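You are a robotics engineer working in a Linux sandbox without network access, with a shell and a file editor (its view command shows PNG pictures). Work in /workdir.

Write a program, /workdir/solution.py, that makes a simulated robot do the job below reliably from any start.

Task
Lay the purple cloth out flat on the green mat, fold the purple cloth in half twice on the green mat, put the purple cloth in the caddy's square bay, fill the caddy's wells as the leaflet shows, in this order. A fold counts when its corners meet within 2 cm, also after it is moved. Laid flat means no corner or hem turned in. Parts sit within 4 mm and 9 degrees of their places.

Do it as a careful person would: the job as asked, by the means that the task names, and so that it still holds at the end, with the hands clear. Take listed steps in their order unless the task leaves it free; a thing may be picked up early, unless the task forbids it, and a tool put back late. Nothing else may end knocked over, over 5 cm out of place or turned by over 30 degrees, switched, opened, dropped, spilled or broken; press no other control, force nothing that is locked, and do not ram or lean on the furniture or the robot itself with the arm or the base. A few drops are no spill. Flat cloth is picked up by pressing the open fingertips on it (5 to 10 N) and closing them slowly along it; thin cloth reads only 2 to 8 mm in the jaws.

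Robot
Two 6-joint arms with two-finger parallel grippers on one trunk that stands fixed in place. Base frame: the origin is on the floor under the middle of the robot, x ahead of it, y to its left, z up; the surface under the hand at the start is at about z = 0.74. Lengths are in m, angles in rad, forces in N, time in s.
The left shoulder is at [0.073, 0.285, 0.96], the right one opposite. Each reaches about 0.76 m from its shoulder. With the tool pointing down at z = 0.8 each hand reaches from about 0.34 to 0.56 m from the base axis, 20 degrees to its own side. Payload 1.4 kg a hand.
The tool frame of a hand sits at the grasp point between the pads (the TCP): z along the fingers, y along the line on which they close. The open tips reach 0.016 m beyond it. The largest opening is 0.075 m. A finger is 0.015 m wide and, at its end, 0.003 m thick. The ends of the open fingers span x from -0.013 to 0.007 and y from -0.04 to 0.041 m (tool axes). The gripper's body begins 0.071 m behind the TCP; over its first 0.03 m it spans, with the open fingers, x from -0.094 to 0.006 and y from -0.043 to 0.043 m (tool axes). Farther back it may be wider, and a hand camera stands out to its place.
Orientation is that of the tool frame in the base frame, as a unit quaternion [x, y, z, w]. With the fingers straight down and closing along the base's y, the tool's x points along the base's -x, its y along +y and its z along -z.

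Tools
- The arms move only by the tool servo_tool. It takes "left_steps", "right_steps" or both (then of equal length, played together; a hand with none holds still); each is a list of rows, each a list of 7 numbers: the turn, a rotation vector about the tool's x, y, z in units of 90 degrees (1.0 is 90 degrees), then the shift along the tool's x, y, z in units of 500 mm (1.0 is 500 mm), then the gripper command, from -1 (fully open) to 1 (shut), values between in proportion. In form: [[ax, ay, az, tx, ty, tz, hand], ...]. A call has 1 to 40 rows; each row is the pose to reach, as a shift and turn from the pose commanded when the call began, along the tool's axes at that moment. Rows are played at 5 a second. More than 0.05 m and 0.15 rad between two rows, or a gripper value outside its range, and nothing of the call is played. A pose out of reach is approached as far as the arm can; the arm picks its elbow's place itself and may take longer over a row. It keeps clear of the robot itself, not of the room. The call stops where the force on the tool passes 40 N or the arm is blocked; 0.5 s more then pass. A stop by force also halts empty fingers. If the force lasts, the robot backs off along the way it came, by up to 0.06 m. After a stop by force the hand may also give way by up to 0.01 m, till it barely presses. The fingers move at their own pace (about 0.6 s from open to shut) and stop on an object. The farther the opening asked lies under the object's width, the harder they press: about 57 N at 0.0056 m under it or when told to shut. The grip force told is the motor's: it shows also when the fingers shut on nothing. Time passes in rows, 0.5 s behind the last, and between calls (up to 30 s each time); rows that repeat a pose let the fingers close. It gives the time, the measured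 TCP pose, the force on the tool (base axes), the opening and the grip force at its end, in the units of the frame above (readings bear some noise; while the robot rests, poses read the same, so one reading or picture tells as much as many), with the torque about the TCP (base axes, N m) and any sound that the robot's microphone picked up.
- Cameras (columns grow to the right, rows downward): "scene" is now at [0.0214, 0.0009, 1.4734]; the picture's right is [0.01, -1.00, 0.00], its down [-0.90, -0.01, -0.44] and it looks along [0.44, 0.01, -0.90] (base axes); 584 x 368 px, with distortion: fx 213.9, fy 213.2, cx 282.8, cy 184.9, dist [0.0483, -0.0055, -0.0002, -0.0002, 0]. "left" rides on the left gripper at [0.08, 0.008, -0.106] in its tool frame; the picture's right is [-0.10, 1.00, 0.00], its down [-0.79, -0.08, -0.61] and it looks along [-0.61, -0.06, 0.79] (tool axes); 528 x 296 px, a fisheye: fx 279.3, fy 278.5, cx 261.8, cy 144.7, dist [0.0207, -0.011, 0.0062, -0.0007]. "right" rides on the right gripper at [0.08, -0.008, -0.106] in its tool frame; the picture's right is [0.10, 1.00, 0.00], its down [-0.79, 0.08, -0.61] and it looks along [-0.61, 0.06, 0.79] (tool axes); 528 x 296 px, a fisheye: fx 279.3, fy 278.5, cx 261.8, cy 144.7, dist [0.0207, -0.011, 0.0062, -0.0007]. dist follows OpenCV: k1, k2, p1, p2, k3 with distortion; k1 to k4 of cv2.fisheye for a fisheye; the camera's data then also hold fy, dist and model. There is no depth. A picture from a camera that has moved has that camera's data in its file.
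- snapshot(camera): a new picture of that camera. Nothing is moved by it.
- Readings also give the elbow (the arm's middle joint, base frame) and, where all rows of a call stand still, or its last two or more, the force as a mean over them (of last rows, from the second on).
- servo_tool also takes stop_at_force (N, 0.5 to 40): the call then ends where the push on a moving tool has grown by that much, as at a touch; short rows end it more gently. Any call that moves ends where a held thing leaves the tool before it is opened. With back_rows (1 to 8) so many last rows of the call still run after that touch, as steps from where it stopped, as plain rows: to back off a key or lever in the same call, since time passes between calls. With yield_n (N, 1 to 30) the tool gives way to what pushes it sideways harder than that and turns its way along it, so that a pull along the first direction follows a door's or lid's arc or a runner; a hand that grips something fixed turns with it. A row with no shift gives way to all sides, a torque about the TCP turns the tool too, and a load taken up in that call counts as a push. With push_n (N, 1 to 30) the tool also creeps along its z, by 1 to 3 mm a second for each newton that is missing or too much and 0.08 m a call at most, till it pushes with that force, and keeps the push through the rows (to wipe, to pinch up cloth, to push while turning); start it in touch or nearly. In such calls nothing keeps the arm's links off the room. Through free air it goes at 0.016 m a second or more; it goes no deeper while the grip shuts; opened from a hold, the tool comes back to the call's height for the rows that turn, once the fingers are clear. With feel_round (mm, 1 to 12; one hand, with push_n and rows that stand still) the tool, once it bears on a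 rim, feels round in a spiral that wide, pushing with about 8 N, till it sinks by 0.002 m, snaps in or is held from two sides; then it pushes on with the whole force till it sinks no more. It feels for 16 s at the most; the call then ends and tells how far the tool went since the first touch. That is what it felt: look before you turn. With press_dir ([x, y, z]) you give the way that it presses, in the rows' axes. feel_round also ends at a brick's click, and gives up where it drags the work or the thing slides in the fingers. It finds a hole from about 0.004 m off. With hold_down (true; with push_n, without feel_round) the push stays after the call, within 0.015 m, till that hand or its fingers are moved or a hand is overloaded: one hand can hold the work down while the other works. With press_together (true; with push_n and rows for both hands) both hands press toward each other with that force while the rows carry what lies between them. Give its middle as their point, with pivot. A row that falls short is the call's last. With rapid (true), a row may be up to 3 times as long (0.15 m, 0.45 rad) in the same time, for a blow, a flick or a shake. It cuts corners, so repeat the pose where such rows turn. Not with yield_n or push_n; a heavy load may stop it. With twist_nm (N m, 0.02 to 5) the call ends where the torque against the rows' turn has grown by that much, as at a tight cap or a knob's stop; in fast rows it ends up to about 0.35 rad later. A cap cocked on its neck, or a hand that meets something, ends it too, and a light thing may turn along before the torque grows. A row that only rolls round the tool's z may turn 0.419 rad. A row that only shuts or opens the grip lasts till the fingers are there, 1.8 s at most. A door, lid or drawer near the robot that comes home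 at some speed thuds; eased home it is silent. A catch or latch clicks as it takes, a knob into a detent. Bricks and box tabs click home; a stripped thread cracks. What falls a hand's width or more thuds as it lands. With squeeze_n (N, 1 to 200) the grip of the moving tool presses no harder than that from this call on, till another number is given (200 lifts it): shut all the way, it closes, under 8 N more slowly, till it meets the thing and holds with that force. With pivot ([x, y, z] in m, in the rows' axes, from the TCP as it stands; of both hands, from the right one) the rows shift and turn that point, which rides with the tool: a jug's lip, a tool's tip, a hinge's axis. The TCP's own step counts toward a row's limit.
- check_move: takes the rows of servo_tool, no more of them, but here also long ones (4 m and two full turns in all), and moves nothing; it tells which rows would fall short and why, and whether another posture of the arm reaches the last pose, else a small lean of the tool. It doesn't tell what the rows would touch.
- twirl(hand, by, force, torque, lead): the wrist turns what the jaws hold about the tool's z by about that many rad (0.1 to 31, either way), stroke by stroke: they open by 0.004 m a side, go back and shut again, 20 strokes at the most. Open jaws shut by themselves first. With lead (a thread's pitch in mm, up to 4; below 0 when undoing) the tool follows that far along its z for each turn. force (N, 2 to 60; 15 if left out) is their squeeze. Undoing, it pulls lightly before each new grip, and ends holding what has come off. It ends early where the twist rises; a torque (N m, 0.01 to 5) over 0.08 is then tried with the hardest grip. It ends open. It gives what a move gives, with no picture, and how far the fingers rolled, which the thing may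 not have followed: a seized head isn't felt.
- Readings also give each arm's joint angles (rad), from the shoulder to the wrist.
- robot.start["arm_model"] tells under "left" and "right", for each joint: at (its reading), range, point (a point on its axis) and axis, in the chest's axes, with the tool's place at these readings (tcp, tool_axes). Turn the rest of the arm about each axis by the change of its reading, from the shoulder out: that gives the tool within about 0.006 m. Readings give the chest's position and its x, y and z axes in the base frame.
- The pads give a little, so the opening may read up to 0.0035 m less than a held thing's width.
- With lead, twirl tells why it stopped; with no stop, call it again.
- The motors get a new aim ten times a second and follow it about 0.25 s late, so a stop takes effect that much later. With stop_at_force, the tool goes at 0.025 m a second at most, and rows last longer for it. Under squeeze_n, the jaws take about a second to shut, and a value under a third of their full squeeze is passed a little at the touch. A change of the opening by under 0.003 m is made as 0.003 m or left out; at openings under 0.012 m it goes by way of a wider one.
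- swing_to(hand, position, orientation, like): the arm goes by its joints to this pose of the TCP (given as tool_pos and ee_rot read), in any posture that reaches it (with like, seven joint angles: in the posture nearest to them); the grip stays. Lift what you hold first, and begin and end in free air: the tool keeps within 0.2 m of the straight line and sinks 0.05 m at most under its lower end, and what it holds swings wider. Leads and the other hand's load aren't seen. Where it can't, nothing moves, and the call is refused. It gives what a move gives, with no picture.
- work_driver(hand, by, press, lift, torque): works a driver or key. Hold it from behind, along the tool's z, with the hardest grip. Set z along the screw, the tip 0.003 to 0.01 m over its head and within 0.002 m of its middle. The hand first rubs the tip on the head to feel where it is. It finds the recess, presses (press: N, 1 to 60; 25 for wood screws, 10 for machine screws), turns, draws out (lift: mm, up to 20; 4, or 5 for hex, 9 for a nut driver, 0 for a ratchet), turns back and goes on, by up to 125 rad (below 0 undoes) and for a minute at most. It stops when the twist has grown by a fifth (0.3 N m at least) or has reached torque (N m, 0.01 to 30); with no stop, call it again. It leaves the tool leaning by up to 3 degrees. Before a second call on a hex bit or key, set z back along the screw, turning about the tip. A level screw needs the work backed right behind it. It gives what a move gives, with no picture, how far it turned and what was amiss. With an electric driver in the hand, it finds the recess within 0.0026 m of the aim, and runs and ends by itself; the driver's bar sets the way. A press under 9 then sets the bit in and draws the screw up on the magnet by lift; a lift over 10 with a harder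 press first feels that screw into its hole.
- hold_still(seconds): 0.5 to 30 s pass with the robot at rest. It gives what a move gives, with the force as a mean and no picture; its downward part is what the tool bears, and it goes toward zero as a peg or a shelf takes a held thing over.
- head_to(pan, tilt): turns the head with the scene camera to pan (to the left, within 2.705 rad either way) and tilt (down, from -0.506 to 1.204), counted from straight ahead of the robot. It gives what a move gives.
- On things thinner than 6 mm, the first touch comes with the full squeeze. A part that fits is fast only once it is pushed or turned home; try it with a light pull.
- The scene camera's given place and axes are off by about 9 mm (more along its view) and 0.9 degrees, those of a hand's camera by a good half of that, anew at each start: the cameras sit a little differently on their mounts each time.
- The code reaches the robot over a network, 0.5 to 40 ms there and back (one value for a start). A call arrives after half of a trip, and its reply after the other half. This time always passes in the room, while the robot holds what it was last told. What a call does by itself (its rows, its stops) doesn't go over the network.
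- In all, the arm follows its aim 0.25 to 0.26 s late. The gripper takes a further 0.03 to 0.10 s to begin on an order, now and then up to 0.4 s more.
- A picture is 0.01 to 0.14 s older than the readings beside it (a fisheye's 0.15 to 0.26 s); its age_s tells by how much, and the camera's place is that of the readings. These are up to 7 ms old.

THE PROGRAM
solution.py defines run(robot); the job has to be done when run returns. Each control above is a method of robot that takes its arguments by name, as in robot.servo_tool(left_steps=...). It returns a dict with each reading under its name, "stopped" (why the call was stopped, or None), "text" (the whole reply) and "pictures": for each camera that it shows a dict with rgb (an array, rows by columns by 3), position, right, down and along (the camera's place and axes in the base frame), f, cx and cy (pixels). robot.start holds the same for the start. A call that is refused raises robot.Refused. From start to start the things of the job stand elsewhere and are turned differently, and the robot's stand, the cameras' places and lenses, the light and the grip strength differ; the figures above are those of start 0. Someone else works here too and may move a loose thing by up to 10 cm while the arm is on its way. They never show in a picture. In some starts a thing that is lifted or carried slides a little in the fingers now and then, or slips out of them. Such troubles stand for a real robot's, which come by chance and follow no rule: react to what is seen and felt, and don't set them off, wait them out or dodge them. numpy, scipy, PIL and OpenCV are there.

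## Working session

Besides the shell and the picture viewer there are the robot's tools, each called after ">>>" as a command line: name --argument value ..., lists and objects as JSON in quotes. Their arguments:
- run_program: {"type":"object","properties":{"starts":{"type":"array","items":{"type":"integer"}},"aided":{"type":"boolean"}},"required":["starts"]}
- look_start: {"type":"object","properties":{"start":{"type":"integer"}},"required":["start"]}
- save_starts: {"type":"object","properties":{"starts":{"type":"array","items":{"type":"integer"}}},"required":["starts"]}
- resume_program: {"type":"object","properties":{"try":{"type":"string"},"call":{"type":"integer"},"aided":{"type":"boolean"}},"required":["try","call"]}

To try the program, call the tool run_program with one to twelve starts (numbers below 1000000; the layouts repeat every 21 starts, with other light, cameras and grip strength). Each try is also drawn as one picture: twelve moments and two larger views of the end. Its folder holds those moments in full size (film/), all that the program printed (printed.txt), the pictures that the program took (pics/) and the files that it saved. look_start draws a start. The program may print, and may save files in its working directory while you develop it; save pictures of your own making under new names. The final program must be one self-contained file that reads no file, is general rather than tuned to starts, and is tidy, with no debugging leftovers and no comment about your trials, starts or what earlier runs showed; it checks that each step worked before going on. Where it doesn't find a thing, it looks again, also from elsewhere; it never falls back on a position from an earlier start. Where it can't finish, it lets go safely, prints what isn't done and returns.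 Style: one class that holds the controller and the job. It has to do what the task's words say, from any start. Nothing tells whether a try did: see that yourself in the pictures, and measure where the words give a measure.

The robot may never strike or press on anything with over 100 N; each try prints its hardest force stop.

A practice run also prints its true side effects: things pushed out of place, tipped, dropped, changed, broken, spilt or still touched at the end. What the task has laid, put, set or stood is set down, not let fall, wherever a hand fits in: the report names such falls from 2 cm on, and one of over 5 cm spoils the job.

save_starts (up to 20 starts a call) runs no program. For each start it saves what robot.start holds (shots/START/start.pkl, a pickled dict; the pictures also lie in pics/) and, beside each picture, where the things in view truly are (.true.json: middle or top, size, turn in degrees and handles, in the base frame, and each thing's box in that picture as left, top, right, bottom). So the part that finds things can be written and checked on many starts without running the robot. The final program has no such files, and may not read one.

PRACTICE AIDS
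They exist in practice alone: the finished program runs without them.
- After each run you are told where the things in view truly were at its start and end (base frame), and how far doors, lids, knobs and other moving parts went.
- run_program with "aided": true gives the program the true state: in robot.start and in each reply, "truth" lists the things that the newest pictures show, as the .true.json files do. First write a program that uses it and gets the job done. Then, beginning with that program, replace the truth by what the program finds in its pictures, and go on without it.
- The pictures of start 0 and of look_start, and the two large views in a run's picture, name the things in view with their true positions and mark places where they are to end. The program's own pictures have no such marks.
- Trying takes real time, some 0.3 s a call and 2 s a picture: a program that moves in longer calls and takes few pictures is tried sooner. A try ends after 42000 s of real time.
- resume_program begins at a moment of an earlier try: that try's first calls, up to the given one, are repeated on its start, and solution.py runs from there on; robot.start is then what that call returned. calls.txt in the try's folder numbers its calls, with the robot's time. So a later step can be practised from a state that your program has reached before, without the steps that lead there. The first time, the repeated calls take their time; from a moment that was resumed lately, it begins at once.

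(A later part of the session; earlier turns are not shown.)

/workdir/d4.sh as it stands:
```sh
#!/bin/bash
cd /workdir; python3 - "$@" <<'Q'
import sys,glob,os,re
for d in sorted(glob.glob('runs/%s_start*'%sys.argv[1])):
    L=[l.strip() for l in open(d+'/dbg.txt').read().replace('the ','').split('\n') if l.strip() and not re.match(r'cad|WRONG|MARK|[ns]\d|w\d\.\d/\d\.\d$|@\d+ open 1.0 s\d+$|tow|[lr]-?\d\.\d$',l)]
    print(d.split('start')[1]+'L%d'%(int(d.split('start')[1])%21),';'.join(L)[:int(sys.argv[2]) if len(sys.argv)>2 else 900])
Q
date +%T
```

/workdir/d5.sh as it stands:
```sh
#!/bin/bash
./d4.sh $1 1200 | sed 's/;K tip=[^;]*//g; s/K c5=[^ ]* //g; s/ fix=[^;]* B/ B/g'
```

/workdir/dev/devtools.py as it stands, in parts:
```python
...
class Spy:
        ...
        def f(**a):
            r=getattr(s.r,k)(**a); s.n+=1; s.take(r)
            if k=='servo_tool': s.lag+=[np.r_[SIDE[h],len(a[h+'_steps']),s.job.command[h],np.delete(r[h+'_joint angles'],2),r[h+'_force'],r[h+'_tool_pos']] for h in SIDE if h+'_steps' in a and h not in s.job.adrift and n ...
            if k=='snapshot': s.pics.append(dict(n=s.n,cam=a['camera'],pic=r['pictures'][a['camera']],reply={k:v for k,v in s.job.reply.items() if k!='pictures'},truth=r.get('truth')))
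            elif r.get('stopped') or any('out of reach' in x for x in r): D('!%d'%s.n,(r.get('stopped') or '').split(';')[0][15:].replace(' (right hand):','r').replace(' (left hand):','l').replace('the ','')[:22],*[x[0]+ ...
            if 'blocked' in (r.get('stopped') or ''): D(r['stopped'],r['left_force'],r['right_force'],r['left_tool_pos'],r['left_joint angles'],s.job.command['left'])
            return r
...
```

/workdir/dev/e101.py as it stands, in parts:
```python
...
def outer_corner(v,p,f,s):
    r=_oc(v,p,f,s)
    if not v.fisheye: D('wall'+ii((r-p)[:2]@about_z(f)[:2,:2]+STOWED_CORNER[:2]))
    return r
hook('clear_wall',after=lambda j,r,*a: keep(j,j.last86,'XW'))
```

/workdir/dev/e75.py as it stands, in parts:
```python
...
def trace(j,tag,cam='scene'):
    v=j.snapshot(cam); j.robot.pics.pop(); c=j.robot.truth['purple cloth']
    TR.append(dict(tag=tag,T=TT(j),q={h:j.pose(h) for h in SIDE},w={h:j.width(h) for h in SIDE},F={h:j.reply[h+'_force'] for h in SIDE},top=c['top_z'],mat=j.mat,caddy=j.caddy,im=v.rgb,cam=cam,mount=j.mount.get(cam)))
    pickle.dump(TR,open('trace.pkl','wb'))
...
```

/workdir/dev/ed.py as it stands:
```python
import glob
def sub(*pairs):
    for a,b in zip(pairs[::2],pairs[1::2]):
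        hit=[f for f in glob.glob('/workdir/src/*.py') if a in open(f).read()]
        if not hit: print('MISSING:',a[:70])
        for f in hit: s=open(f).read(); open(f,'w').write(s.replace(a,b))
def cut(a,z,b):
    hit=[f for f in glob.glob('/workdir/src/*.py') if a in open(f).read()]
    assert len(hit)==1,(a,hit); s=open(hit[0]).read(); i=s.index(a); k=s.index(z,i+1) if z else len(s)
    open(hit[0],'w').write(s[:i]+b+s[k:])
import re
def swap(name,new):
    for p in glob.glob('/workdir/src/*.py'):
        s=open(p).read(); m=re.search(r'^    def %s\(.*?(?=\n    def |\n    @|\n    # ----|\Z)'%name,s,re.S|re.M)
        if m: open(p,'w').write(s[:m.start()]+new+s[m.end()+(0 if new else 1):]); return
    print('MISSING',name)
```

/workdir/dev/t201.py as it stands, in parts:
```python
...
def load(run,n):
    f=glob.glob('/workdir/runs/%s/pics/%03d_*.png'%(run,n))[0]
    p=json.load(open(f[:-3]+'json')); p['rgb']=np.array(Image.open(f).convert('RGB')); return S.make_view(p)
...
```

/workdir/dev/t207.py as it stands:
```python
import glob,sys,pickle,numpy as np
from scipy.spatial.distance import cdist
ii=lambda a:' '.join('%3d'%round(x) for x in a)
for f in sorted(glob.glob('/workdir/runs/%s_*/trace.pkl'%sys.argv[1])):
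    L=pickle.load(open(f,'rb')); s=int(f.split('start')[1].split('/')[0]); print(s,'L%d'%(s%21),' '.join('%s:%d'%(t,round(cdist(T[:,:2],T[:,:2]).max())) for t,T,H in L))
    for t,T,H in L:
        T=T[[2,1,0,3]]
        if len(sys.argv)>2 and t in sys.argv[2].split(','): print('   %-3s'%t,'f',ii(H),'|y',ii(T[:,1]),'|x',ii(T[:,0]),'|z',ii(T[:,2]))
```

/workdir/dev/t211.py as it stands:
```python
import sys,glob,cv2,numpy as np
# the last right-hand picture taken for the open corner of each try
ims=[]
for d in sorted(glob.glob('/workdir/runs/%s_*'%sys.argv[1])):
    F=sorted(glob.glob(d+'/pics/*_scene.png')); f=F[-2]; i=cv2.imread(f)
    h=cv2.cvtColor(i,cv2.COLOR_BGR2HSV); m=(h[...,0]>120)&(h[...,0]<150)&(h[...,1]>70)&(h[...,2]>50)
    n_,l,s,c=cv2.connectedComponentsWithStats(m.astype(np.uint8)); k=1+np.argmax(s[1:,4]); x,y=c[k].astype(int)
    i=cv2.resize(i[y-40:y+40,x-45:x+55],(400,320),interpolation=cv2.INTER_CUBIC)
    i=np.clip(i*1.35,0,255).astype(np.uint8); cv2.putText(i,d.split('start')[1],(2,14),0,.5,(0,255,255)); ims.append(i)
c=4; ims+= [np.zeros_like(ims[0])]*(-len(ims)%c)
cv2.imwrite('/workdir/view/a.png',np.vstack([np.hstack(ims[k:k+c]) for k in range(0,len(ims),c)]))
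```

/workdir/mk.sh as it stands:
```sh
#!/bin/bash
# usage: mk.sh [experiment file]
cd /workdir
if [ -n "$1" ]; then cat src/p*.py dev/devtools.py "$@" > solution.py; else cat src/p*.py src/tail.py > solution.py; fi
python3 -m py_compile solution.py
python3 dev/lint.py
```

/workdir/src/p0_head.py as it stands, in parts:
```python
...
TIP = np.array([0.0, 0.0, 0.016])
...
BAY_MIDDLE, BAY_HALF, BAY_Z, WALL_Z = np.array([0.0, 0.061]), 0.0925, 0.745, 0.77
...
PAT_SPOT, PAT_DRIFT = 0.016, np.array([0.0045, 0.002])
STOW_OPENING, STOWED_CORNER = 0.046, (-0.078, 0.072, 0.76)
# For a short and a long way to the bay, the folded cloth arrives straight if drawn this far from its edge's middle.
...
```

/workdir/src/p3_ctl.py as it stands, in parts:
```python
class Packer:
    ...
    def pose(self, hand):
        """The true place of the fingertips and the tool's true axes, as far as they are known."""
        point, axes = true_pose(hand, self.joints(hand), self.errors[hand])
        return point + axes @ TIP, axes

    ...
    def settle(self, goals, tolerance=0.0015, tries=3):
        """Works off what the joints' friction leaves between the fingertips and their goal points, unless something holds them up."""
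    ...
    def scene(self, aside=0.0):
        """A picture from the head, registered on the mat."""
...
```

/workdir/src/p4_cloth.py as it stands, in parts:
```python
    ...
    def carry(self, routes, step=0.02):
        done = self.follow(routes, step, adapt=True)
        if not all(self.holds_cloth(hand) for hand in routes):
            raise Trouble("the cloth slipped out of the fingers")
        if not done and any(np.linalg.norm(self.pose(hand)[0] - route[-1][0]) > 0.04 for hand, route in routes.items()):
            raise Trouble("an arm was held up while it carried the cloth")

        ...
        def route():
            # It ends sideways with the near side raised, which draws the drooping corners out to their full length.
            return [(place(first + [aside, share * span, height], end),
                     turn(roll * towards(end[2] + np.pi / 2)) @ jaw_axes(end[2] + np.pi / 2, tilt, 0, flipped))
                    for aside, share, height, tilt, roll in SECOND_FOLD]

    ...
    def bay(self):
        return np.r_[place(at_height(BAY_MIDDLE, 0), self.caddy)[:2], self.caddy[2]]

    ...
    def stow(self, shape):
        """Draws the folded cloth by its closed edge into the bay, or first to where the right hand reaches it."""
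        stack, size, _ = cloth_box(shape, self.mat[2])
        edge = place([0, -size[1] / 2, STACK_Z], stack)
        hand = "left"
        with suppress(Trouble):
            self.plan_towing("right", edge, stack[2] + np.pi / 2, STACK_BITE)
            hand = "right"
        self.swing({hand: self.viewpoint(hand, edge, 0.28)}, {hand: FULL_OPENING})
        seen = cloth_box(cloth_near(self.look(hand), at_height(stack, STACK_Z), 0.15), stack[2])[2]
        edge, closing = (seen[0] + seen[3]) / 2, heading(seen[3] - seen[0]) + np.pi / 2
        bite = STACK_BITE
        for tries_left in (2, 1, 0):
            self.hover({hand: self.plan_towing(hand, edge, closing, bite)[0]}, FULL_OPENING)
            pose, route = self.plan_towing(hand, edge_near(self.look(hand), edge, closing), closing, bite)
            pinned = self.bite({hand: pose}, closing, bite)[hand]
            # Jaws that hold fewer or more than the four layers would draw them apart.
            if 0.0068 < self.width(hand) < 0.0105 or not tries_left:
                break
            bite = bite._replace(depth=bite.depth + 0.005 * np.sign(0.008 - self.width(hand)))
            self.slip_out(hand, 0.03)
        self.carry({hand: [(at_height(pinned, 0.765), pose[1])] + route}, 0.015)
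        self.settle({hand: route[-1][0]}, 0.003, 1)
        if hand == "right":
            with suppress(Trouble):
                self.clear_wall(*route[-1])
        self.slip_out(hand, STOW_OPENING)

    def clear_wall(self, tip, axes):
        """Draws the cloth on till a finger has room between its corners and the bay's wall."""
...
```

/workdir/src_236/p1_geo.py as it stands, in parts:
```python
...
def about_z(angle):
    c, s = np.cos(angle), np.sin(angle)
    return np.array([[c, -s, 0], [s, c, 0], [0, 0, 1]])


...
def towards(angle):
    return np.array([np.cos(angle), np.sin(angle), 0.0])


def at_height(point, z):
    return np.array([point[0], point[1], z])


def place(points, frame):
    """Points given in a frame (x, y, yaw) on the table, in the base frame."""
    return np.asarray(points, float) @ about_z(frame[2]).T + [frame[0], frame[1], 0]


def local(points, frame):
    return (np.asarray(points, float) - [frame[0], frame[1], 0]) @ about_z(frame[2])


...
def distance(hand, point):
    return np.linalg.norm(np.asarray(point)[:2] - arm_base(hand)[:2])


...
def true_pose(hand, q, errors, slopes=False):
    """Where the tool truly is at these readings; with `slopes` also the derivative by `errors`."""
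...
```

View /workdir/view/a.png

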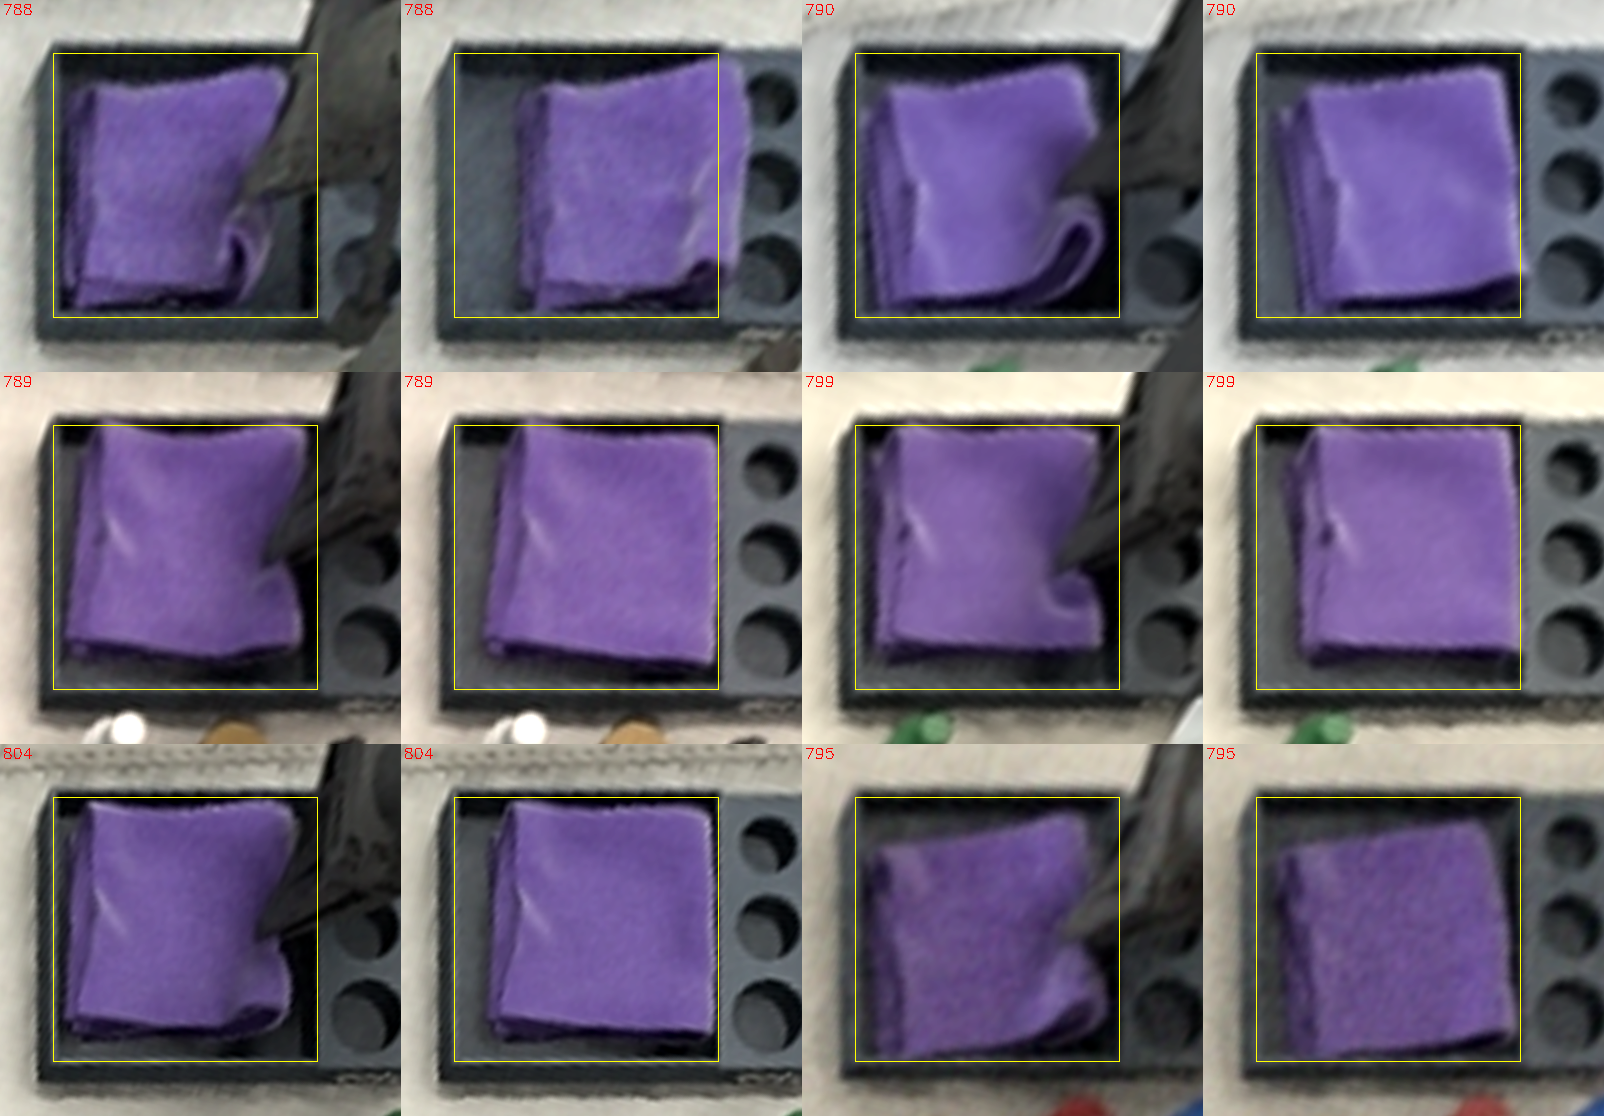

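```bash
cd /workdir && cat > dev/t214.py <<'Q'
import sys,pickle,glob,re,numpy as np
src=''.join(open(f).read() for f in sorted(glob.glob('/workdir/src/p*.py')))
exec(src); np.set_printoptions(suppress=True,precision=2,linewidth=150)
for s in sys.argv[2].split(','):
    d='runs/%s_start%s'%(sys.argv[1],s); L=pickle.load(open(d+'/log.pkl','rb')); st=pickle.load(open(d+'/state_end.pkl','rb'))
    e=[e for e in L if e.get('tag')=='XW'][0]; bay=np.r_[place(at_height(BAY_MIDDLE,0),e['caddy'])[:2],e['caddy'][2]]
    lag=np.load(d+'/lag.npy'); lag=lag[lag[:,0]==-1]; k=np.argmin(np.linalg.norm(lag[:,-3:]-e['reply']['right_tool_pos'],axis=1)); print(s)
    for r in lag[k-1:k+6]:
        p,ax=true_pose('right',r[8:14],st['errors']['right']); pc,axc=true_pose('right',r[2:8],st['errors']['right'])
        print('  ',int(r[1]),np.round(1e3*local(p+ax@TIP,bay)),np.round(1e3*local(pc+axc@TIP,bay)),about_z(-bay[2])@ax[:,2],about_z(-bay[2])@ax[:,1],r[14:17])
Q
python3 dev/t214.py 240 788,790,799,804
```

```text
788
   27 [ -4. -42. 769.] [ -4. -51. 760.] [ 0.47 -0.   -0.88] [-0.02  1.   -0.01] [-1.   1.   1.6]
   1 [ -5. -43. 769.] [ -7. -57. 761.] [ 0.48  0.03 -0.88] [-0.04  1.    0.01] [-7.6  3.1  1.3]
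   6 [ -9. -61. 773.] [ -5. -77. 786.] [ 0.48 -0.02 -0.88] [-0.01  1.   -0.03] [ 1.  -0.1 -0.9]
   1 [ -2. -70. 790.] [ -4. -76. 781.] [ 0.5  -0.02 -0.86] [-0.01  1.   -0.03] [-3.9  1.4  0. ]
   3 [ -2. -74. 787.] [ -4. -76. 781.] [ 0.5  -0.03 -0.87] [-0.01  1.   -0.04] [-1.   0.6  0.8]
   3 [-23. -73. 820.] [-22. -75. 827.] [ 0.49 -0.03 -0.87] [-0.01  1.   -0.04] [ 5.5 -2.1 -0.3]
   3 [-23. -71. 895.] [-23. -73. 906.] [ 0.54 -0.06 -0.84] [ 0.01  1.   -0.07] [ 7.8 -3.1  0.7]
790
   26 [ -3. -49. 763.] [ -6. -55. 762.] [ 0.43  0.25 -0.87] [-0.03  0.97  0.26] [ 6.2 -3.2 -0.1]
   1 [ -3. -52. 771.] [ -5. -60. 781.] [ 0.43  0.25 -0.87] [-0.05  0.96  0.26] [ 6.4 -2.4 -0.5]
   3 [ -7. -56. 770.] [ -7. -67. 780.] [ 0.43  0.23 -0.87] [-0.02  0.97  0.25] [ 2.7 -0.7 -0.8]
   1 [ -3. -63. 782.] [ -8. -68. 775.] [ 0.45  0.23 -0.87] [-0.03  0.97  0.24] [-3.6  3.1 -0.7]
   3 [ -3. -64. 782.] [ -8. -68. 775.] [ 0.45  0.23 -0.87] [-0.03  0.97  0.24] [0.2 0.3 0.8]
   3 [-27. -71. 807.] [-25. -75. 822.] [ 0.42  0.24 -0.88] [-0.02  0.97  0.25] [ 3.2 -0.9 -1.1]
   4 [-27. -71. 903.] [-28. -76. 918.] [ 0.5   0.18 -0.85] [0.   0.98 0.21] [-3.   1.3 -1.4]
799
   26 [ -4. -51. 767.] [ -5. -56. 761.] [ 0.14  0.25 -0.96] [-0.03  0.97  0.25] [2.2 0.5 1. ]
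   1 [ -8. -52. 767.] [-10. -59. 774.] [ 0.14  0.26 -0.95] [-0.03  0.96  0.26] [ 7.1 -1.7 -1.5]
   3 [ -9. -58. 769.] [ -7. -67. 779.] [ 0.15  0.25 -0.96] [-0.02  0.97  0.25] [ 7.8 -1.  -1.2]
   1 [ -6. -62. 778.] [ -9. -68. 773.] [ 0.15  0.25 -0.96] [-0.03  0.97  0.24] [-6.8  3.1  0.1]
   3 [ -7. -64. 777.] [ -9. -68. 773.] [ 0.14  0.24 -0.96] [-0.02  0.97  0.24] [-3.7  1.4  0. ]
   3 [-14. -75. 813.] [-14. -78. 819.] [ 0.18  0.21 -0.96] [-0.01  0.98  0.21] [ 6.2 -2.8  0.1]
   3 [-15. -75. 901.] [-15. -78. 911.] [ 0.26  0.16 -0.95] [-0.    0.99  0.16] [-0.6 -0.1 -1.8]
804
   26 [ -7. -51. 766.] [ -4. -56. 763.] [ 0.19  0.26 -0.95] [-0.    0.97  0.26] [-3.   2.4  0.4]
   1 [ -5. -53. 771.] [ -6. -58. 769.] [ 0.19  0.26 -0.95] [-0.01  0.96  0.26] [-1.5  2.  -0.3]
   3 [ -7. -64. 776.] [ -3. -72. 787.] [ 0.19  0.25 -0.95] [-0.01  0.97  0.26] [-0.6  1.5 -1.2]
   1 [ -6. -66. 778.] [ -7. -72. 776.] [ 0.19  0.25 -0.95] [-0.01  0.97  0.25] [-3.9  3.8  0.4]
   3 [ -5. -64. 779.] [ -7. -72. 776.] [ 0.19  0.25 -0.95] [-0.02  0.97  0.25] [-2.3  1.4  0.1]
   3 [-13. -76. 817.] [-10. -82. 827.] [ 0.19  0.24 -0.95] [-0.01  0.97  0.24] [ 0.9 -0.5 -0.6]
   3 [-13. -77. 901.] [-12. -80. 905.] [ 0.19  0.24 -0.95] [-0.01  0.97  0.25] [-3.7  2.4 -1.2]
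```

```bash
cd /workdir && python3 - <<'Q'
import sys; sys.path.insert(0,'dev')
from ed import *
sub('self.clear_wall(*route[-1])','self.clear_wall(route[-1][1])','(-0.078, 0.072, 0.76)','(-0.078, 0.075, 0.76)')
swap('clear_wall','''    def clear_wall(self, axes):
        """Draws the cloth on till a finger has room between its corners and the bay's wall."""
        bay = self.bay()
        corner = outer_corner(self.scene(), place(STOWED_CORNER, bay), bay[2], 1)
        lacking = min(local(corner, bay)[1] - STOWED_CORNER[1], 0.011)
        if lacking > 0.002:
            tip = at_height(self.pose("right")[0] - lacking * towards(bay[2] + np.pi / 2), WALL_Z + 0.003)
            self.carry({"right": [(tip, axes)]}, 0.005)
            self.settle({"right": tip}, 0.004, 1)
''')
Q
./mk.sh dev/cl.py dev/pa.py dev/ca.py dev/half.py dev/e60.py dev/e86.py dev/e101.py | grep -v "NO ATTR"
```

```text
(no output)
```

>>> run_program --starts '[809,810,811,797,798,800,801,802,803,805,807,825]' --aided true

```text
start 809: the program ran to its end; ended at 332 s after 217 calls; force stops 0; side effects: none; picture: runs/241_start809/film.png
truly, at the start (base frame, m): purple cloth middle [0.531, -0.209, 0.749], its own corners [[0.628, -0.255, 0.762], [0.349, -0.187, 0.766], [0.405, -0.189, 0.748], [0.693, -0.155, 0.743]], 43% lying open; green mat top [0.549, 0.085, 0.741], turned -83.0 degrees; caddy's square bay top [0.633, -0.387, 0.745], turned -83.0 degrees; wax tin middle [0.412, -0.489, 0.76], turned 68.0 degrees; chrome paste tin middle [0.462, -0.358, 0.76], turned -9.0 degrees; alloy polish bottle middle [0.499, -0.573, 0.782], turned 27.0 degrees; touch-up paint bottle middle [0.444, -0.639, 0.77], turned 32.0 degrees; visor spray bottle middle [0.435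, -0.583, 0.785], turned -165.0 degrees; saddle soap bottle middle [0.396, -0.343, 0.78], turned -105.0 degrees; spoke brush middle [0.495, -0.501, 0.777], turned 171.0 degrees
truly, at the end (base frame, m):

start 810: the program ran to its end; ended at 326 s after 222 calls; force stops 0; side effects: none; picture: runs/241_start810/film.png
truly, at the start (base frame, m): purple cloth middle [0.425, -0.22, 0.749], its own corners [[0.515, -0.279, 0.762], [0.247, -0.174, 0.766], [0.303, -0.184, 0.748], [0.593, -0.188, 0.743]], 43% lying open; green mat top [0.481, 0.069, 0.741], turned -91.0 degrees; caddy's square bay top [0.502, -0.41, 0.745], turned -91.0 degrees; wax tin middle [0.354, -0.432, 0.76], turned -89.0 degrees; chrome paste tin middle [0.328, -0.62, 0.76], turned 100.0 degrees; alloy polish bottle middle [0.352, -0.337, 0.782], turned -26.0 degrees; touch-up paint bottle middle [0.353, -0.501, 0.77], turned -58.0 degrees; visor spray bottle middle [0.259, -0.597, 0.785], turned 107.0 degrees; saddle soap bottle middle [0.26, -0.447, 0.78], turned 88.0 degrees; spoke brush middle [0.245, -0.385, 0.777], turned -16.0 degrees; caddy middle [0.501, -0.471, 0.755], turned -91.0 degrees
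truly, at the end (base frame, m):

start 811: the program ran to its end; ended at 335 s after 217 calls; force stops 0; side effects: none; picture: runs/241_start811/film.png
truly, at the start (base frame, m): purple cloth middle [0.466, -0.228, 0.749], its own corners [[0.565, -0.271, 0.762], [0.284, -0.21, 0.766], [0.341, -0.211, 0.748], [0.628, -0.17, 0.744]], 42% lying open; green mat top [0.499, 0.062, 0.741], turned -82.0 degrees; caddy's square bay top [0.593, -0.408, 0.745], turned -82.0 degrees; wax tin middle [0.367, -0.499, 0.76], turned 136.0 degrees; chrome paste tin middle [0.439, -0.627, 0.76], turned 69.0 degrees; alloy polish bottle middle [0.345, -0.366, 0.782], turned -81.0 degrees; touch-up paint bottle middle [0.451, -0.516, 0.77], turned -21.0 degrees; visor spray bottle middle [0.41, -0.563, 0.785], turned -87.0 degrees; saddle soap bottle middle [0.43, -0.404, 0.78], turned 171.0 degrees; spoke brush middle [0.334, -0.569, 0.777], turned 102.0 degrees
truly, at the end (base frame, m):

start 797: the program ran to its end; ended at 332 s after 219 calls; force stops 0; side effects: none; picture: runs/241_start797/film.png
truly, at the start (base frame, m): purple cloth middle [0.516, -0.191, 0.749], its own corners [[0.617, -0.229, 0.762], [0.333, -0.183, 0.766], [0.389, -0.181, 0.748], [0.674, -0.124, 0.743]], 43% lying open; green mat top [0.511, 0.104, 0.741], turned -79.0 degrees; caddy's square bay top [0.631, -0.36, 0.745], turned -79.0 degrees; wax tin middle [0.493, -0.434, 0.76], turned -71.0 degrees; chrome paste tin middle [0.487, -0.528, 0.76], turned -114.0 degrees; alloy polish bottle middle [0.471, -0.35, 0.782], turned 72.0 degrees; touch-up paint bottle middle [0.429, -0.458, 0.77], turned 133.0 degrees; visor spray bottle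 middle [0.402, -0.535, 0.785], turned 51.0 degrees; saddle soap bottle middle [0.359, -0.311, 0.78], turned 93.0 degrees; spoke brush middle [0.479, -0.604, 0.777], turned 114.0 degrees
truly, at the end (base frame, m):

start 798: the program ran to its end; ended at 333 s after 219 calls; force stops 0; side effects: none; picture: runs/241_start798/film.png
truly, at the start (base frame, m): purple cloth middle [0.394, -0.103, 0.749], its own corners [[0.497, -0.137, 0.762], [0.211, -0.103, 0.766], [0.267, -0.099, 0.748], [0.549, -0.03, 0.743]], 43% lying open; green mat top [0.376, 0.191, 0.741], turned -77.0 degrees; caddy's square bay top [0.517, -0.268, 0.745], turned -77.0 degrees; wax tin middle [0.315, -0.39, 0.76], turned 96.0 degrees; chrome paste tin middle [0.383, -0.455, 0.76], turned -109.0 degrees; alloy polish bottle middle [0.378, -0.337, 0.782], turned -143.0 degrees; touch-up paint bottle middle [0.245, -0.412, 0.77], turned -130.0 degrees; visor spray bottle middle [0.303, -0.475, 0.785], turned 6.0 degrees; saddle soap bottle middle [0.279, -0.33, 0.78], turned 141.0 degrees; spoke brush middle [0.24, -0.201, 0.777], turned -31.0 degrees; caddy middle [0.531, -0.327, 0.755], turned -77.0 degrees
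truly, at the end (base frame, m):

start 800: the program ran to its end; ended at 349 s after 221 calls; force stops 0; side effects: none; picture: runs/241_start800/film.png
truly, at the start (base frame, m): purple cloth middle [0.501, 0.01, 0.749], its own corners [[0.594, -0.045, 0.762], [0.322, 0.05, 0.766], [0.378, 0.042, 0.748], [0.668, 0.048, 0.743]], 43% lying open; green mat top [0.548, 0.301, 0.741], turned -89.0 degrees; caddy's square bay top [0.585, -0.177, 0.745], turned -89.0 degrees; wax tin middle [0.412, -0.128, 0.76], turned -57.0 degrees; chrome paste tin middle [0.372, -0.392, 0.76], turned -126.0 degrees; alloy polish bottle middle [0.427, -0.319, 0.782], turned -61.0 degrees; touch-up paint bottle middle [0.361, -0.295, 0.77], turned 110.0 degrees; visor spray bottle middle [0.364, -0.221, 0.785], turned -42.0 degrees; saddle soap bottle middle [0.31, -0.083, 0.78], turned 64.0 degrees; spoke brush middle [0.422, -0.212, 0.777], turned 42.0 degrees
truly, at the end (base frame, m):

start 801: the program ran to its end; ended at 394 s after 249 calls; force stops 0; side effects: none; picture: runs/241_start801/film.png
truly, at the start (base frame, m): purple cloth middle [0.547, 0.027, 0.749], its own corners [[0.631, -0.041, 0.762], [0.375, 0.091, 0.766], [0.43, 0.075, 0.748], [0.718, 0.041, 0.743]], 43% lying open; green mat top [0.633, 0.309, 0.741], turned -97.0 degrees; caddy's square bay top [0.605, -0.17, 0.745], turned -97.0 degrees; wax tin middle [0.457, -0.186, 0.76], turned -97.0 degrees; chrome paste tin middle [0.376, -0.358, 0.76], turned -109.0 degrees; alloy polish bottle middle [0.419, -0.284, 0.782], turned -168.0 degrees; touch-up paint bottle middle [0.451, -0.083, 0.77], turned -45.0 degrees; visor spray bottle middle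 [0.367, -0.117, 0.785], turned 2.0 degrees; saddle soap bottle middle [0.354, -0.186, 0.78], turned 33.0 degrees; spoke brush middle [0.329, -0.271, 0.777], turned 82.0 degrees; caddy middle [0.598, -0.231, 0.755], turned -97.0 degrees
truly, at the end (base frame, m):

start 802: the program ran to its end; ended at 358 s after 216 calls; force stops 0; side effects: none; picture: runs/241_start802/film.png
truly, at the start (base frame, m): purple cloth middle [0.485, 0.067, 0.749], its own corners [[0.561, -0.01, 0.762], [0.322, 0.151, 0.766], [0.375, 0.129, 0.748], [0.656, 0.061, 0.743]], 43% lying open; green mat top [0.604, 0.336, 0.741], turned -104.0 degrees; caddy's square bay top [0.519, -0.136, 0.745], turned -104.0 degrees; wax tin middle [0.35, -0.135, 0.76], turned 37.0 degrees; chrome paste tin middle [0.296, -0.302, 0.76], turned -45.0 degrees; alloy polish bottle middle [0.336, -0.237, 0.782], turned -118.0 degrees; touch-up paint bottle middle [0.283, -0.121, 0.77], turned 80.0 degrees; visor spray bottle middle [0.225, -0.309, 0.785], turned 80.0 degrees; saddle soap bottle middle [0.289, -0.025, 0.78], turned -131.0 degrees; spoke brush middle [0.202, -0.25, 0.777], turned 137.0 degrees; caddy middle [0.504, -0.195, 0.755], turned -104.0 degrees; polishing kit leaflet middle [0.752, -0.222, 0.873], turned -105.0 degrees
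truly, at the end (base frame, m):

start 803: the program ran to its end; ended at 366 s after 240 calls; force stops 0; side effects: none; picture: runs/241_start803/film.png
truly, at the start (base frame, m): purple cloth middle [0.496, 0.03, 0.749], its own corners [[0.598, -0.005, 0.762], [0.313, 0.033, 0.766], [0.369, 0.037, 0.748], [0.652, 0.101, 0.743]], 43% lying open; green mat top [0.483, 0.324, 0.741], turned -77.0 degrees; caddy's square bay top [0.617, -0.136, 0.745], turned -77.0 degrees; wax tin middle [0.435, -0.325, 0.76], turned 78.0 degrees; chrome paste tin middle [0.519, -0.397, 0.76], turned 119.0 degrees; alloy polish bottle middle [0.332, -0.085, 0.782], turned -128.0 degrees; touch-up paint bottle middle [0.457, -0.171, 0.77], turned 120.0 degrees; visor spray bottle middle [0.402, -0.161, 0.785], turned -155.0 degrees; saddle soap bottle middle [0.453, -0.089, 0.78], turned -150.0 degrees; spoke brush middle [0.43, -0.229, 0.777], turned -91.0 degrees
truly, at the end (base frame, m):

start 805: the program ran to its end; ended at 371 s after 245 calls; force stops 0; side effects: none; picture: runs/241_start805/film.png
truly, at the start (base frame, m): purple cloth middle [0.459, 0.081, 0.749], its own corners [[0.562, 0.047, 0.762], [0.276, 0.081, 0.766], [0.332, 0.086, 0.748], [0.614, 0.154, 0.743]], 43% lying open; green mat top [0.442, 0.375, 0.741], turned -77.0 degrees; caddy's square bay top [0.582, -0.084, 0.745], turned -77.0 degrees; wax tin middle [0.43, -0.119, 0.76], turned -78.0 degrees; chrome paste tin middle [0.496, -0.331, 0.76], turned -81.0 degrees; alloy polish bottle middle [0.392, -0.057, 0.782], turned 8.0 degrees; touch-up paint bottle middle [0.318, -0.111, 0.77], turned 51.0 degrees; visor spray bottle middle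 [0.422, -0.281, 0.785], turned -30.0 degrees; saddle soap bottle middle [0.37, -0.153, 0.78], turned 107.0 degrees; spoke brush middle [0.39, -0.361, 0.777], turned -106.0 degrees
truly, at the end (base frame, m):

start 807: the program ran to its end; ended at 395 s after 255 calls; force stops 0; side effects: none; picture: runs/241_start807/film.png
truly, at the start (base frame, m): purple cloth middle [0.444, 0.077, 0.749], its own corners [[0.552, 0.077, 0.762], [0.27, 0.02, 0.766], [0.322, 0.042, 0.748], [0.568, 0.195, 0.743]], 43% lying open; green mat top [0.335, 0.351, 0.741], turned -58.0 degrees; caddy's square bay top [0.612, -0.041, 0.745], turned -58.0 degrees; wax tin middle [0.456, -0.142, 0.76], turned 160.0 degrees; chrome paste tin middle [0.543, -0.28, 0.76], turned -63.0 degrees; alloy polish bottle middle [0.486, -0.214, 0.782], turned 154.0 degrees; touch-up paint bottle middle [0.546, -0.206, 0.77], turned -146.0 degrees; visor spray bottle middle [0.487, -0.337, 0.785], turned -43.0 degrees; saddle soap bottle middle [0.374, -0.101, 0.78], turned -163.0 degrees; spoke brush middle [0.415, -0.217, 0.777], turned 168.0 degrees
truly, at the end (base frame, m):

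start 825: the program ran to its end; ended at 321 s after 213 calls; force stops 0; side effects: none; picture: runs/241_start825/film.png
truly, at the start (base frame, m): purple cloth middle [0.402, -0.211, 0.749], its own corners [[0.491, -0.272, 0.762], [0.225, -0.161, 0.766], [0.281, -0.172, 0.748], [0.571, -0.183, 0.743]], 43% lying open; green mat top [0.465, 0.076, 0.741], turned -92.0 degrees; caddy's square bay top [0.475, -0.403, 0.745], turned -92.0 degrees; wax tin middle [0.285, -0.437, 0.76], turned 117.0 degrees; chrome paste tin middle [0.298, -0.593, 0.76], turned 167.0 degrees; alloy polish bottle middle [0.216, -0.639, 0.782], turned -40.0 degrees; touch-up paint bottle middle [0.237, -0.309, 0.77], turned 69.0 degrees; visor spray bottle middle [0.25, -0.529, 0.785], turned 114.0 degrees; saddle soap bottle middle [0.312, -0.524, 0.78], turned -96.0 degrees; spoke brush middle [0.217, -0.38, 0.777], turned -76.0 degrees; caddy middle [0.473, -0.464, 0.755], turned -92.0 degrees; polishing kit leaflet middle [0.704, -0.385, 0.873], turned -90.0 degrees
truly, at the end (base frame, m):
```

```bash
cd /workdir && python3 dev/t207.py 241; ./d5.sh 241; python3 dev/t211.py 241
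```

```text
797 L20 m:14 m2:13 me:4 b:11 b2:11 be:8
798 L0 m:12 m2:12 me:9 b:11 b2:11 be:11
800 L2 m:19 m2:21 me:12 b:12 b2:12 be:13
801 L3 m:19 m2:19 me:13 b:12 b2:12 be:9
802 L4 m:18 m2:18 me:11 b:12 b2:12 be:11
803 L5 m:19 m2:18 me:13 b:13 b2:13 be:11
805 L7 m:15 m2:15 me:10 b:16 b2:16 be:12
807 L9 m:15 m2:16 me:10 b:12 b2:12 be:10
809 L11 m:25 m2:25 me:16 b:21 b2:21 be:15
810 L12 m:20 m2:20 me:15 b:15 b2:15 be:14
811 L13 m:18 m2:18 me:14 b:19 b2:19 be:16
825 L6 m:20 m2:20 me:13 b:26 b2:26 be:20
797L20 hem(52 -9 41);@111 A-4/19 B-1/13;w7.2;sur=12.5 B-2 C-14;@169 A0/-3 B-1/1 D0/1 M4;w8.5;wall(-83 75);@193 A-3/1 B0/6 D4/-4 M11;out(-87 73);@214 A-5/0 B-1/2 D3/-2 M8;C(-79 60) 0.78 GAP8
798L0 hem(64 -10 49);@105 A3/13 B1/13;w7.4;sur=9.9 B0 C-11;@165 A2/5 B1/9 D4/4 M9;w7.4;wall(-78 78);@192 A-6/5 B1/11 D6/4 M12;out(-77 73);@214 A-7/-2 B0/5 D4/0 M11;C(-74 59) 0.78 GAP11
800L2 hem(60 -12 73);@108 A-6/16 B-2/12;w7.2;sur=7.4 B1 C-12;@170 A2/3 B5/8 D8/9 M12;w8.8;wall(-83 71);@194 A-6/6 B3/12 D3/10 M12;out(-88 71);@216 A-10/2 B2/6 D-2/5 M13;C(-76 55) 0.779 GAP13
801L3 @77 open 0.99 s290;w5.8/13.3;a corner of cloth was missed or bunched up;@99 open 0.99 s291;hem(68 -27 108);@133 A-7/16 B-5/9;w5.4;sur=7.0 B0 C-10;@194 A0/3 B-2/6 D11/5 M13;w8.8;wall(-85 69);@222 A-3/-1 B-1/10 D5/1 M11;out(-84 69);@244 A-3/-4 B0/4 D6/-1 M9;C(-84 57) 0.782 GAP9
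802L4 hem(55 -7 48);@106 A1/12 B3/10;w4.6;sur=6.1 B3 C-7;@165 A2/-2 B2/2 D11/1 M11;w8.4;wall(-84 73);@189 A-7/-6 B2/3 D1/-7 M13;out(-85 69);@211 A-7/-8 B0/-2 D-2/-8 M11;C(-80 62) 0.779 GAP11
803L5 !56  r:meet other ar;@77 open 0.98 s294;w2.6;@96 open 0.97 s282;hem(57 -6 99);@127 A4/18 B3/11;w5.9;sur=7.2 B2 C-10;@189 A2/3 B2/10 D4/12 M13;w8.6;wall(-84 64);@214 A0/1 B2/13 D5/9 M13;out(-87 62);@235 A-2/-2 B1/9 D3/6 M11;C(-87 47) 0.78 GAP11
805L7 !75  r:arm can't tak;w8.6;@100 open 0.98 s287;hem(55 -6 52);@131 A4/11 B-3/3;w6.2;sur=0.6 B0 C-3;@191 A7/5 B-3/5 D4/-2 M10;w8.4;wall(-77 86);@218 A10/4 B-1/0 D11/-11 M16;out(-80 78);@240 A11/0 B0/-1 D10/-8 M13;C(-70 71) 0.778 GAP12
807L9 !14  l:meet robot's;@78 open 0.99 s292;w3.1;@97 open 0.92 s261 NOTFLAT;w4.0;@111 open 0.88 s240 NOTFLAT;hem(61 -8 88);@142 A-1/15 B5/12;w8.4;sur=6.9 B1 C-11;@202 A1/-5 B5/2 D9/2 M11;w7.1;wall(-80 89);@230 A-2/-4 B6/6 D5/-6 M13;out(-88 75);@250 A-4/-1 B5/4 D4/-1 M10;C(-75 65) 0.781 GAP10
809L11 hem(53 -5 49);@108 A-2/20 B-2/14;w4.2;sur=11.4 B1 C-13;@164 A-2/2 B4/6 D14/6 M16;w8.4;wall(-84 83);@191 A-9/-5 B2/13 D7/1 M21;out(-87 74);@212 A-8/-7 B2/4 D6/-1 M15;C(-80 59) 0.783 GAP15
810L12 !53  l:meet robot's;hem(55 -14 38);@111 A-1/14 B-5/7;w8.3;sur=3.7 B0 C-6;@168 A8/5 B-4/5 D10/2 M14;w10.4;wall(-71 77);@196 A11/4 B-2/0 D11/-7 M15;out(-67 75);@217 A11/1 B-2/-2 D11/-5 M13;C(-62 69) 0.779 GAP14
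811L13 @77 open 0.99 s290;hem(53 -8 54);@109 A-6/18 B-2/15;w6.5;sur=12.1 B1 C-13;@164 A2/-4 B-2/4 D10/-2 M13;w8.2;wall(-73 80);@191 A-6/-7 B-2/11 D7/-6 M19;out(-70 67);@212 A-7/-6 B-2/8 D6/-5 M15;C(-66 53) 0.782 GAP16
825L6 @79 open 0.99 s285;hem(54 -11 18);@109 A0/14 B-3/8;w6.7;sur=5.0 B2 C-6;@161 A9/6 B-4/5 D4/0 M13;w7.0;wall(-78 85);@188 A12/23 B-1/16 D11/12 M26;out(-75 76);@208 A11/16 B-1/11 D9/9 M19;C(-73 52) 0.78 GAP20
21:49:58
```

View /workdir/view/a.png

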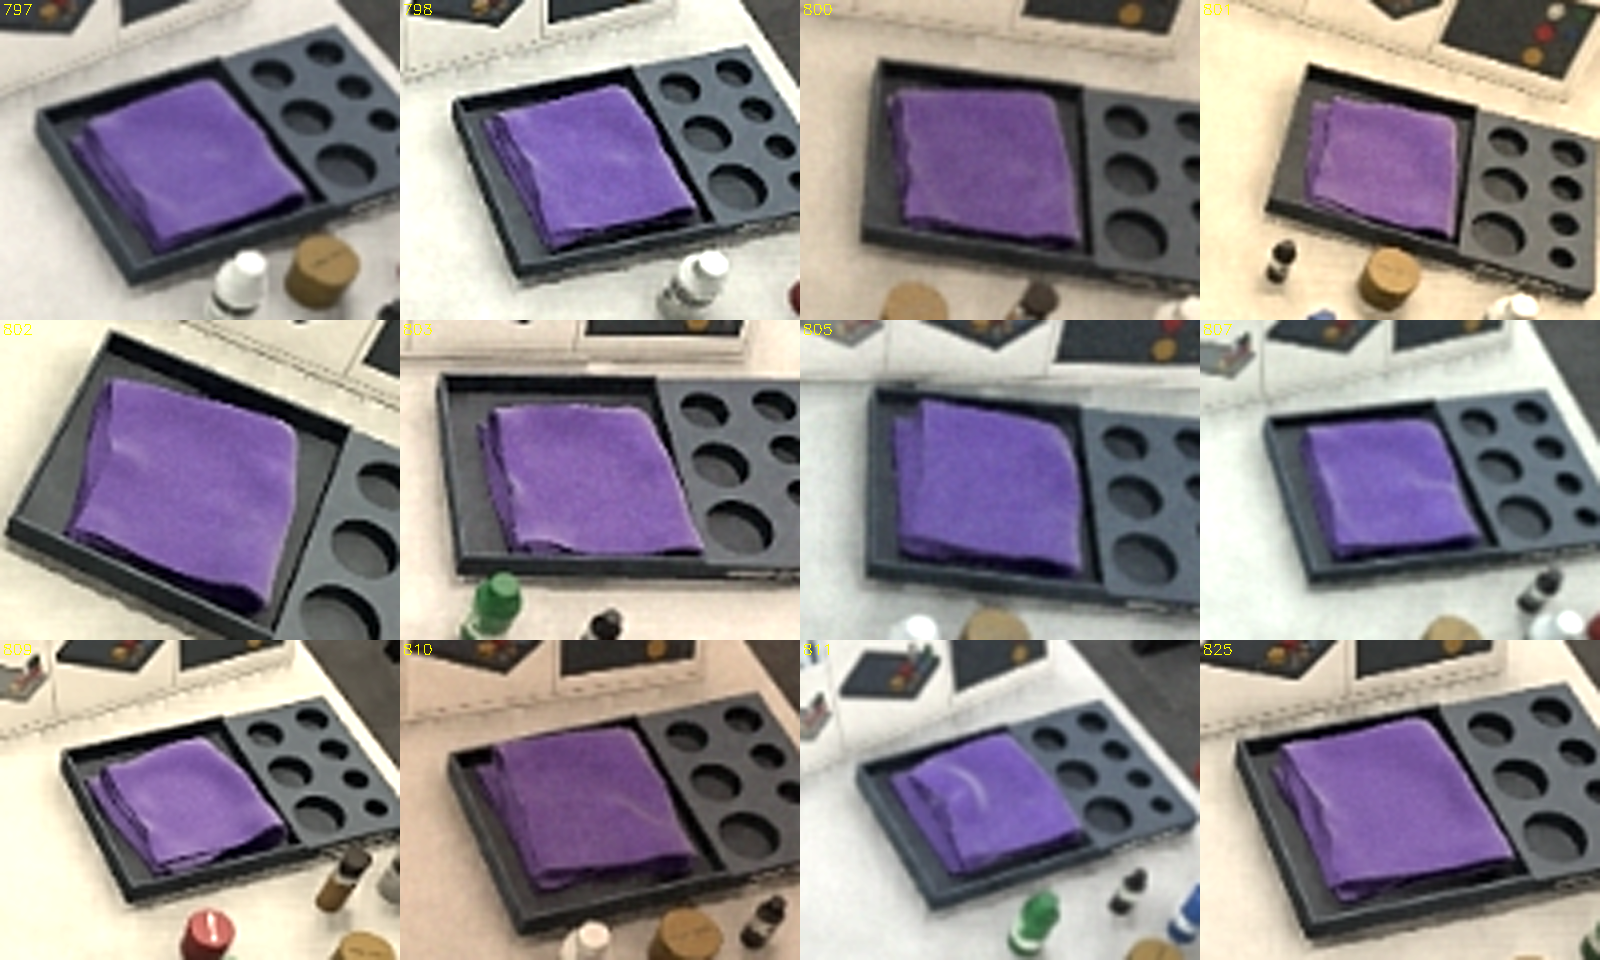

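```bash
cd /workdir && cat > dev/t215.py <<'Q'
import sys,pickle,glob,re,numpy as np
src=''.join(open(f).read() for f in sorted(glob.glob('/workdir/src/p*.py')))
exec(src); np.set_printoptions(suppress=True,precision=1,linewidth=150)
R=[]
for d in sorted(glob.glob('runs/24[01]_*')+glob.glob('runs/239_*')):
    L={t:T for t,T,H in pickle.load(open(d+'/trace.pkl','rb'))}; st=pickle.load(open(d+'/state_end.pkl','rb')); s=int(d.split('start')[1])
    if 'be' not in L: continue
    bay=place(at_height(BAY_MIDDLE,0),st['caddy']); f=lambda T:(T[[0,1,3],:2]-T[2,:2]).ravel()
    R.append(np.r_[int(d[5:8]),s%21,1e3*distance('right',bay),1e3*bay[1],f(L['me']),f(L['be']),cdist(L['be'][:,:2],L['be'][:,:2]).max()])
R=np.array(R); R=R[np.lexsort((R[:,2],R[:,3]>-250))]
for r in R: print(' '.join('%4d'%round(x) for x in r[:4]),'|',' '.join('%3d'%round(x) for x in r[4:10]),'|',' '.join('%3d'%round(x) for x in r[10:]))
for m in (R[:,3]<-250,R[:,3]>-250):
    X=np.c_[np.ones(m.sum()),(R[m,2]-565)/100]; b=np.linalg.lstsq(X,R[m,4:16],rcond=None)[0]; print(b); print((R[m,4:16]-X@b).std(0))
Q
python3 dev/t215.py
```

```text
 241    6  416 -401 |   9   5  -4   5   4   0 |  11  16   0  11  10   9  20
 240    6  433 -402 |   8   9   3  10   5   6 |   6  14   1  10   8  10  16
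 240   18  437 -363 |   5   2  -4   5   0   1 |  -5  -5  -5   4  -6  -7  11
 241    0  451 -253 |   2   5   2   9   5   4 |  -7  -2   0   5   4   0  11
 240   12  455 -406 |   5   2  -4   4  -2  -1 |  10  14   1  11   4   7  17
 239    0  456 -266 |  -9   0  -3   5   3   1 | -15  -1  -5   8  -1   2  15
 241   12  456 -397 |   8   4  -4   5  10   1 |  11   0  -2  -2  11  -6  14
 240    1  460 -388 |   6   5   4   7   5   1 |   5  12   5  11   9   8  14
 241   13  525 -397 |   2  -5  -1   3  11  -3 |  -7  -6  -2   8   6  -5  16
 240   13  544 -407 |   7   0   0   2   4   1 |   1  -5  -1  -1   3  -9  10
 240   16  545 -357 |  10   7   4   8   7   9 |   4  12   3   7   5  10  12
 239   20  568 -356 |   7   1   0   4   6   2 |   7   5   1   3   8   0   8
 241   20  573 -359 |   0  -3  -1   0   0   1 |  -5   0  -2   2   3  -2   8
 241   11  575 -384 |  -2   2   4   6  14   6 |  -8  -7   1   4   6  -1  15
 239    8  477  -95 |  -2   0 -12   1   1  -6 | -13  -4  -9  -1 -13 -17  21
 239    4  493 -140 |  -9  -2  -3   3  11   0 | -11  -6  -3   2   4  -1  16
 240    8  495  -92 |   7  -5   1   3   6  -1 |  -4  -3   2   5  -6  -1  10
 241    4  495 -128 |   1  -2   2   2  11  -1 |  -7  -8  -1  -2  -2  -9  11
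 239    2  532 -185 |  13   0  -2   2   6  -1 |  -1  -4  -2   1  -3  -3   5
 240   17  534 -104 |   7   0  -1   1   8  -7 |   7   4  -1   0   7  -4   9
 239   10  538 -111 |   5   1  -3   5  14   0 |  -7  -5  -1   5  -1  -3  12
 240   15  544 -140 |  13   7   0   4   7   4 |  13  10   0  -3   5   1  18
 241    2  547 -160 |   2   3   6   7   9   8 | -10   2   2   6  -2   5  13
 241    7  561  -81 |   8   3  -2   5   4  -3 |  10   1   0  -1   9  -7  12
 240   14  564 -128 |  12   4   1   6  10   1 |   1  -6  -1  -2   0 -12  12
 241    3  564 -162 |   0   3  -1   7  11   3 |  -4  -4   0   4   5  -1   9
 239    3  566 -157 |  12  -3   1   2   6  -3 |   2  -3   1   4   2  -3   7
 239    7  566  -78 |  11   1  -5   1   4  -7 |   2   0  -4  -1   3 -10  11
 241    5  566 -137 |   4   3   5  10   8  11 |  -1  -2   1   9   4   6  11
 241    9  609  -29 |   2  -5   5   2   9   2 |  -3  -1   5   4   5  -2  10
 239    9  619  -31 |   4   5  12   7  11   4 |  -2  -1  10   2   5  -5  12
 240   19  637  -53 |   4  12   8  12   6  11 |  -2   4   8   4   3   1  10
[[ 3.3  0.3  1.3  3.9  7.   2.7 -1.8 -1.1  0.2  3.3  5.2 -1.3]
 [-1.3 -2.9  2.1 -1.9  2.6  1.1 -3.4 -6.2  0.8 -3.5  0.2 -3.6]]
[4.7 3.3 2.8 2.3 3.9 3.  7.8 7.5 2.6 3.6 4.2 6.2]
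[[ 5.7  2.   1.9  5.   8.1  1.7 -0.9 -1.   1.4  2.3  2.5 -3. ]
 [ 3.3  4.9  8.4  4.1  0.9  6.   5.4  3.6  7.3  2.1  7.2  4. ]]
[5.5 3.5 3.8 2.5 3.2 4.5 6.3 3.9 2.7 3.2 4.2 5.3]
```

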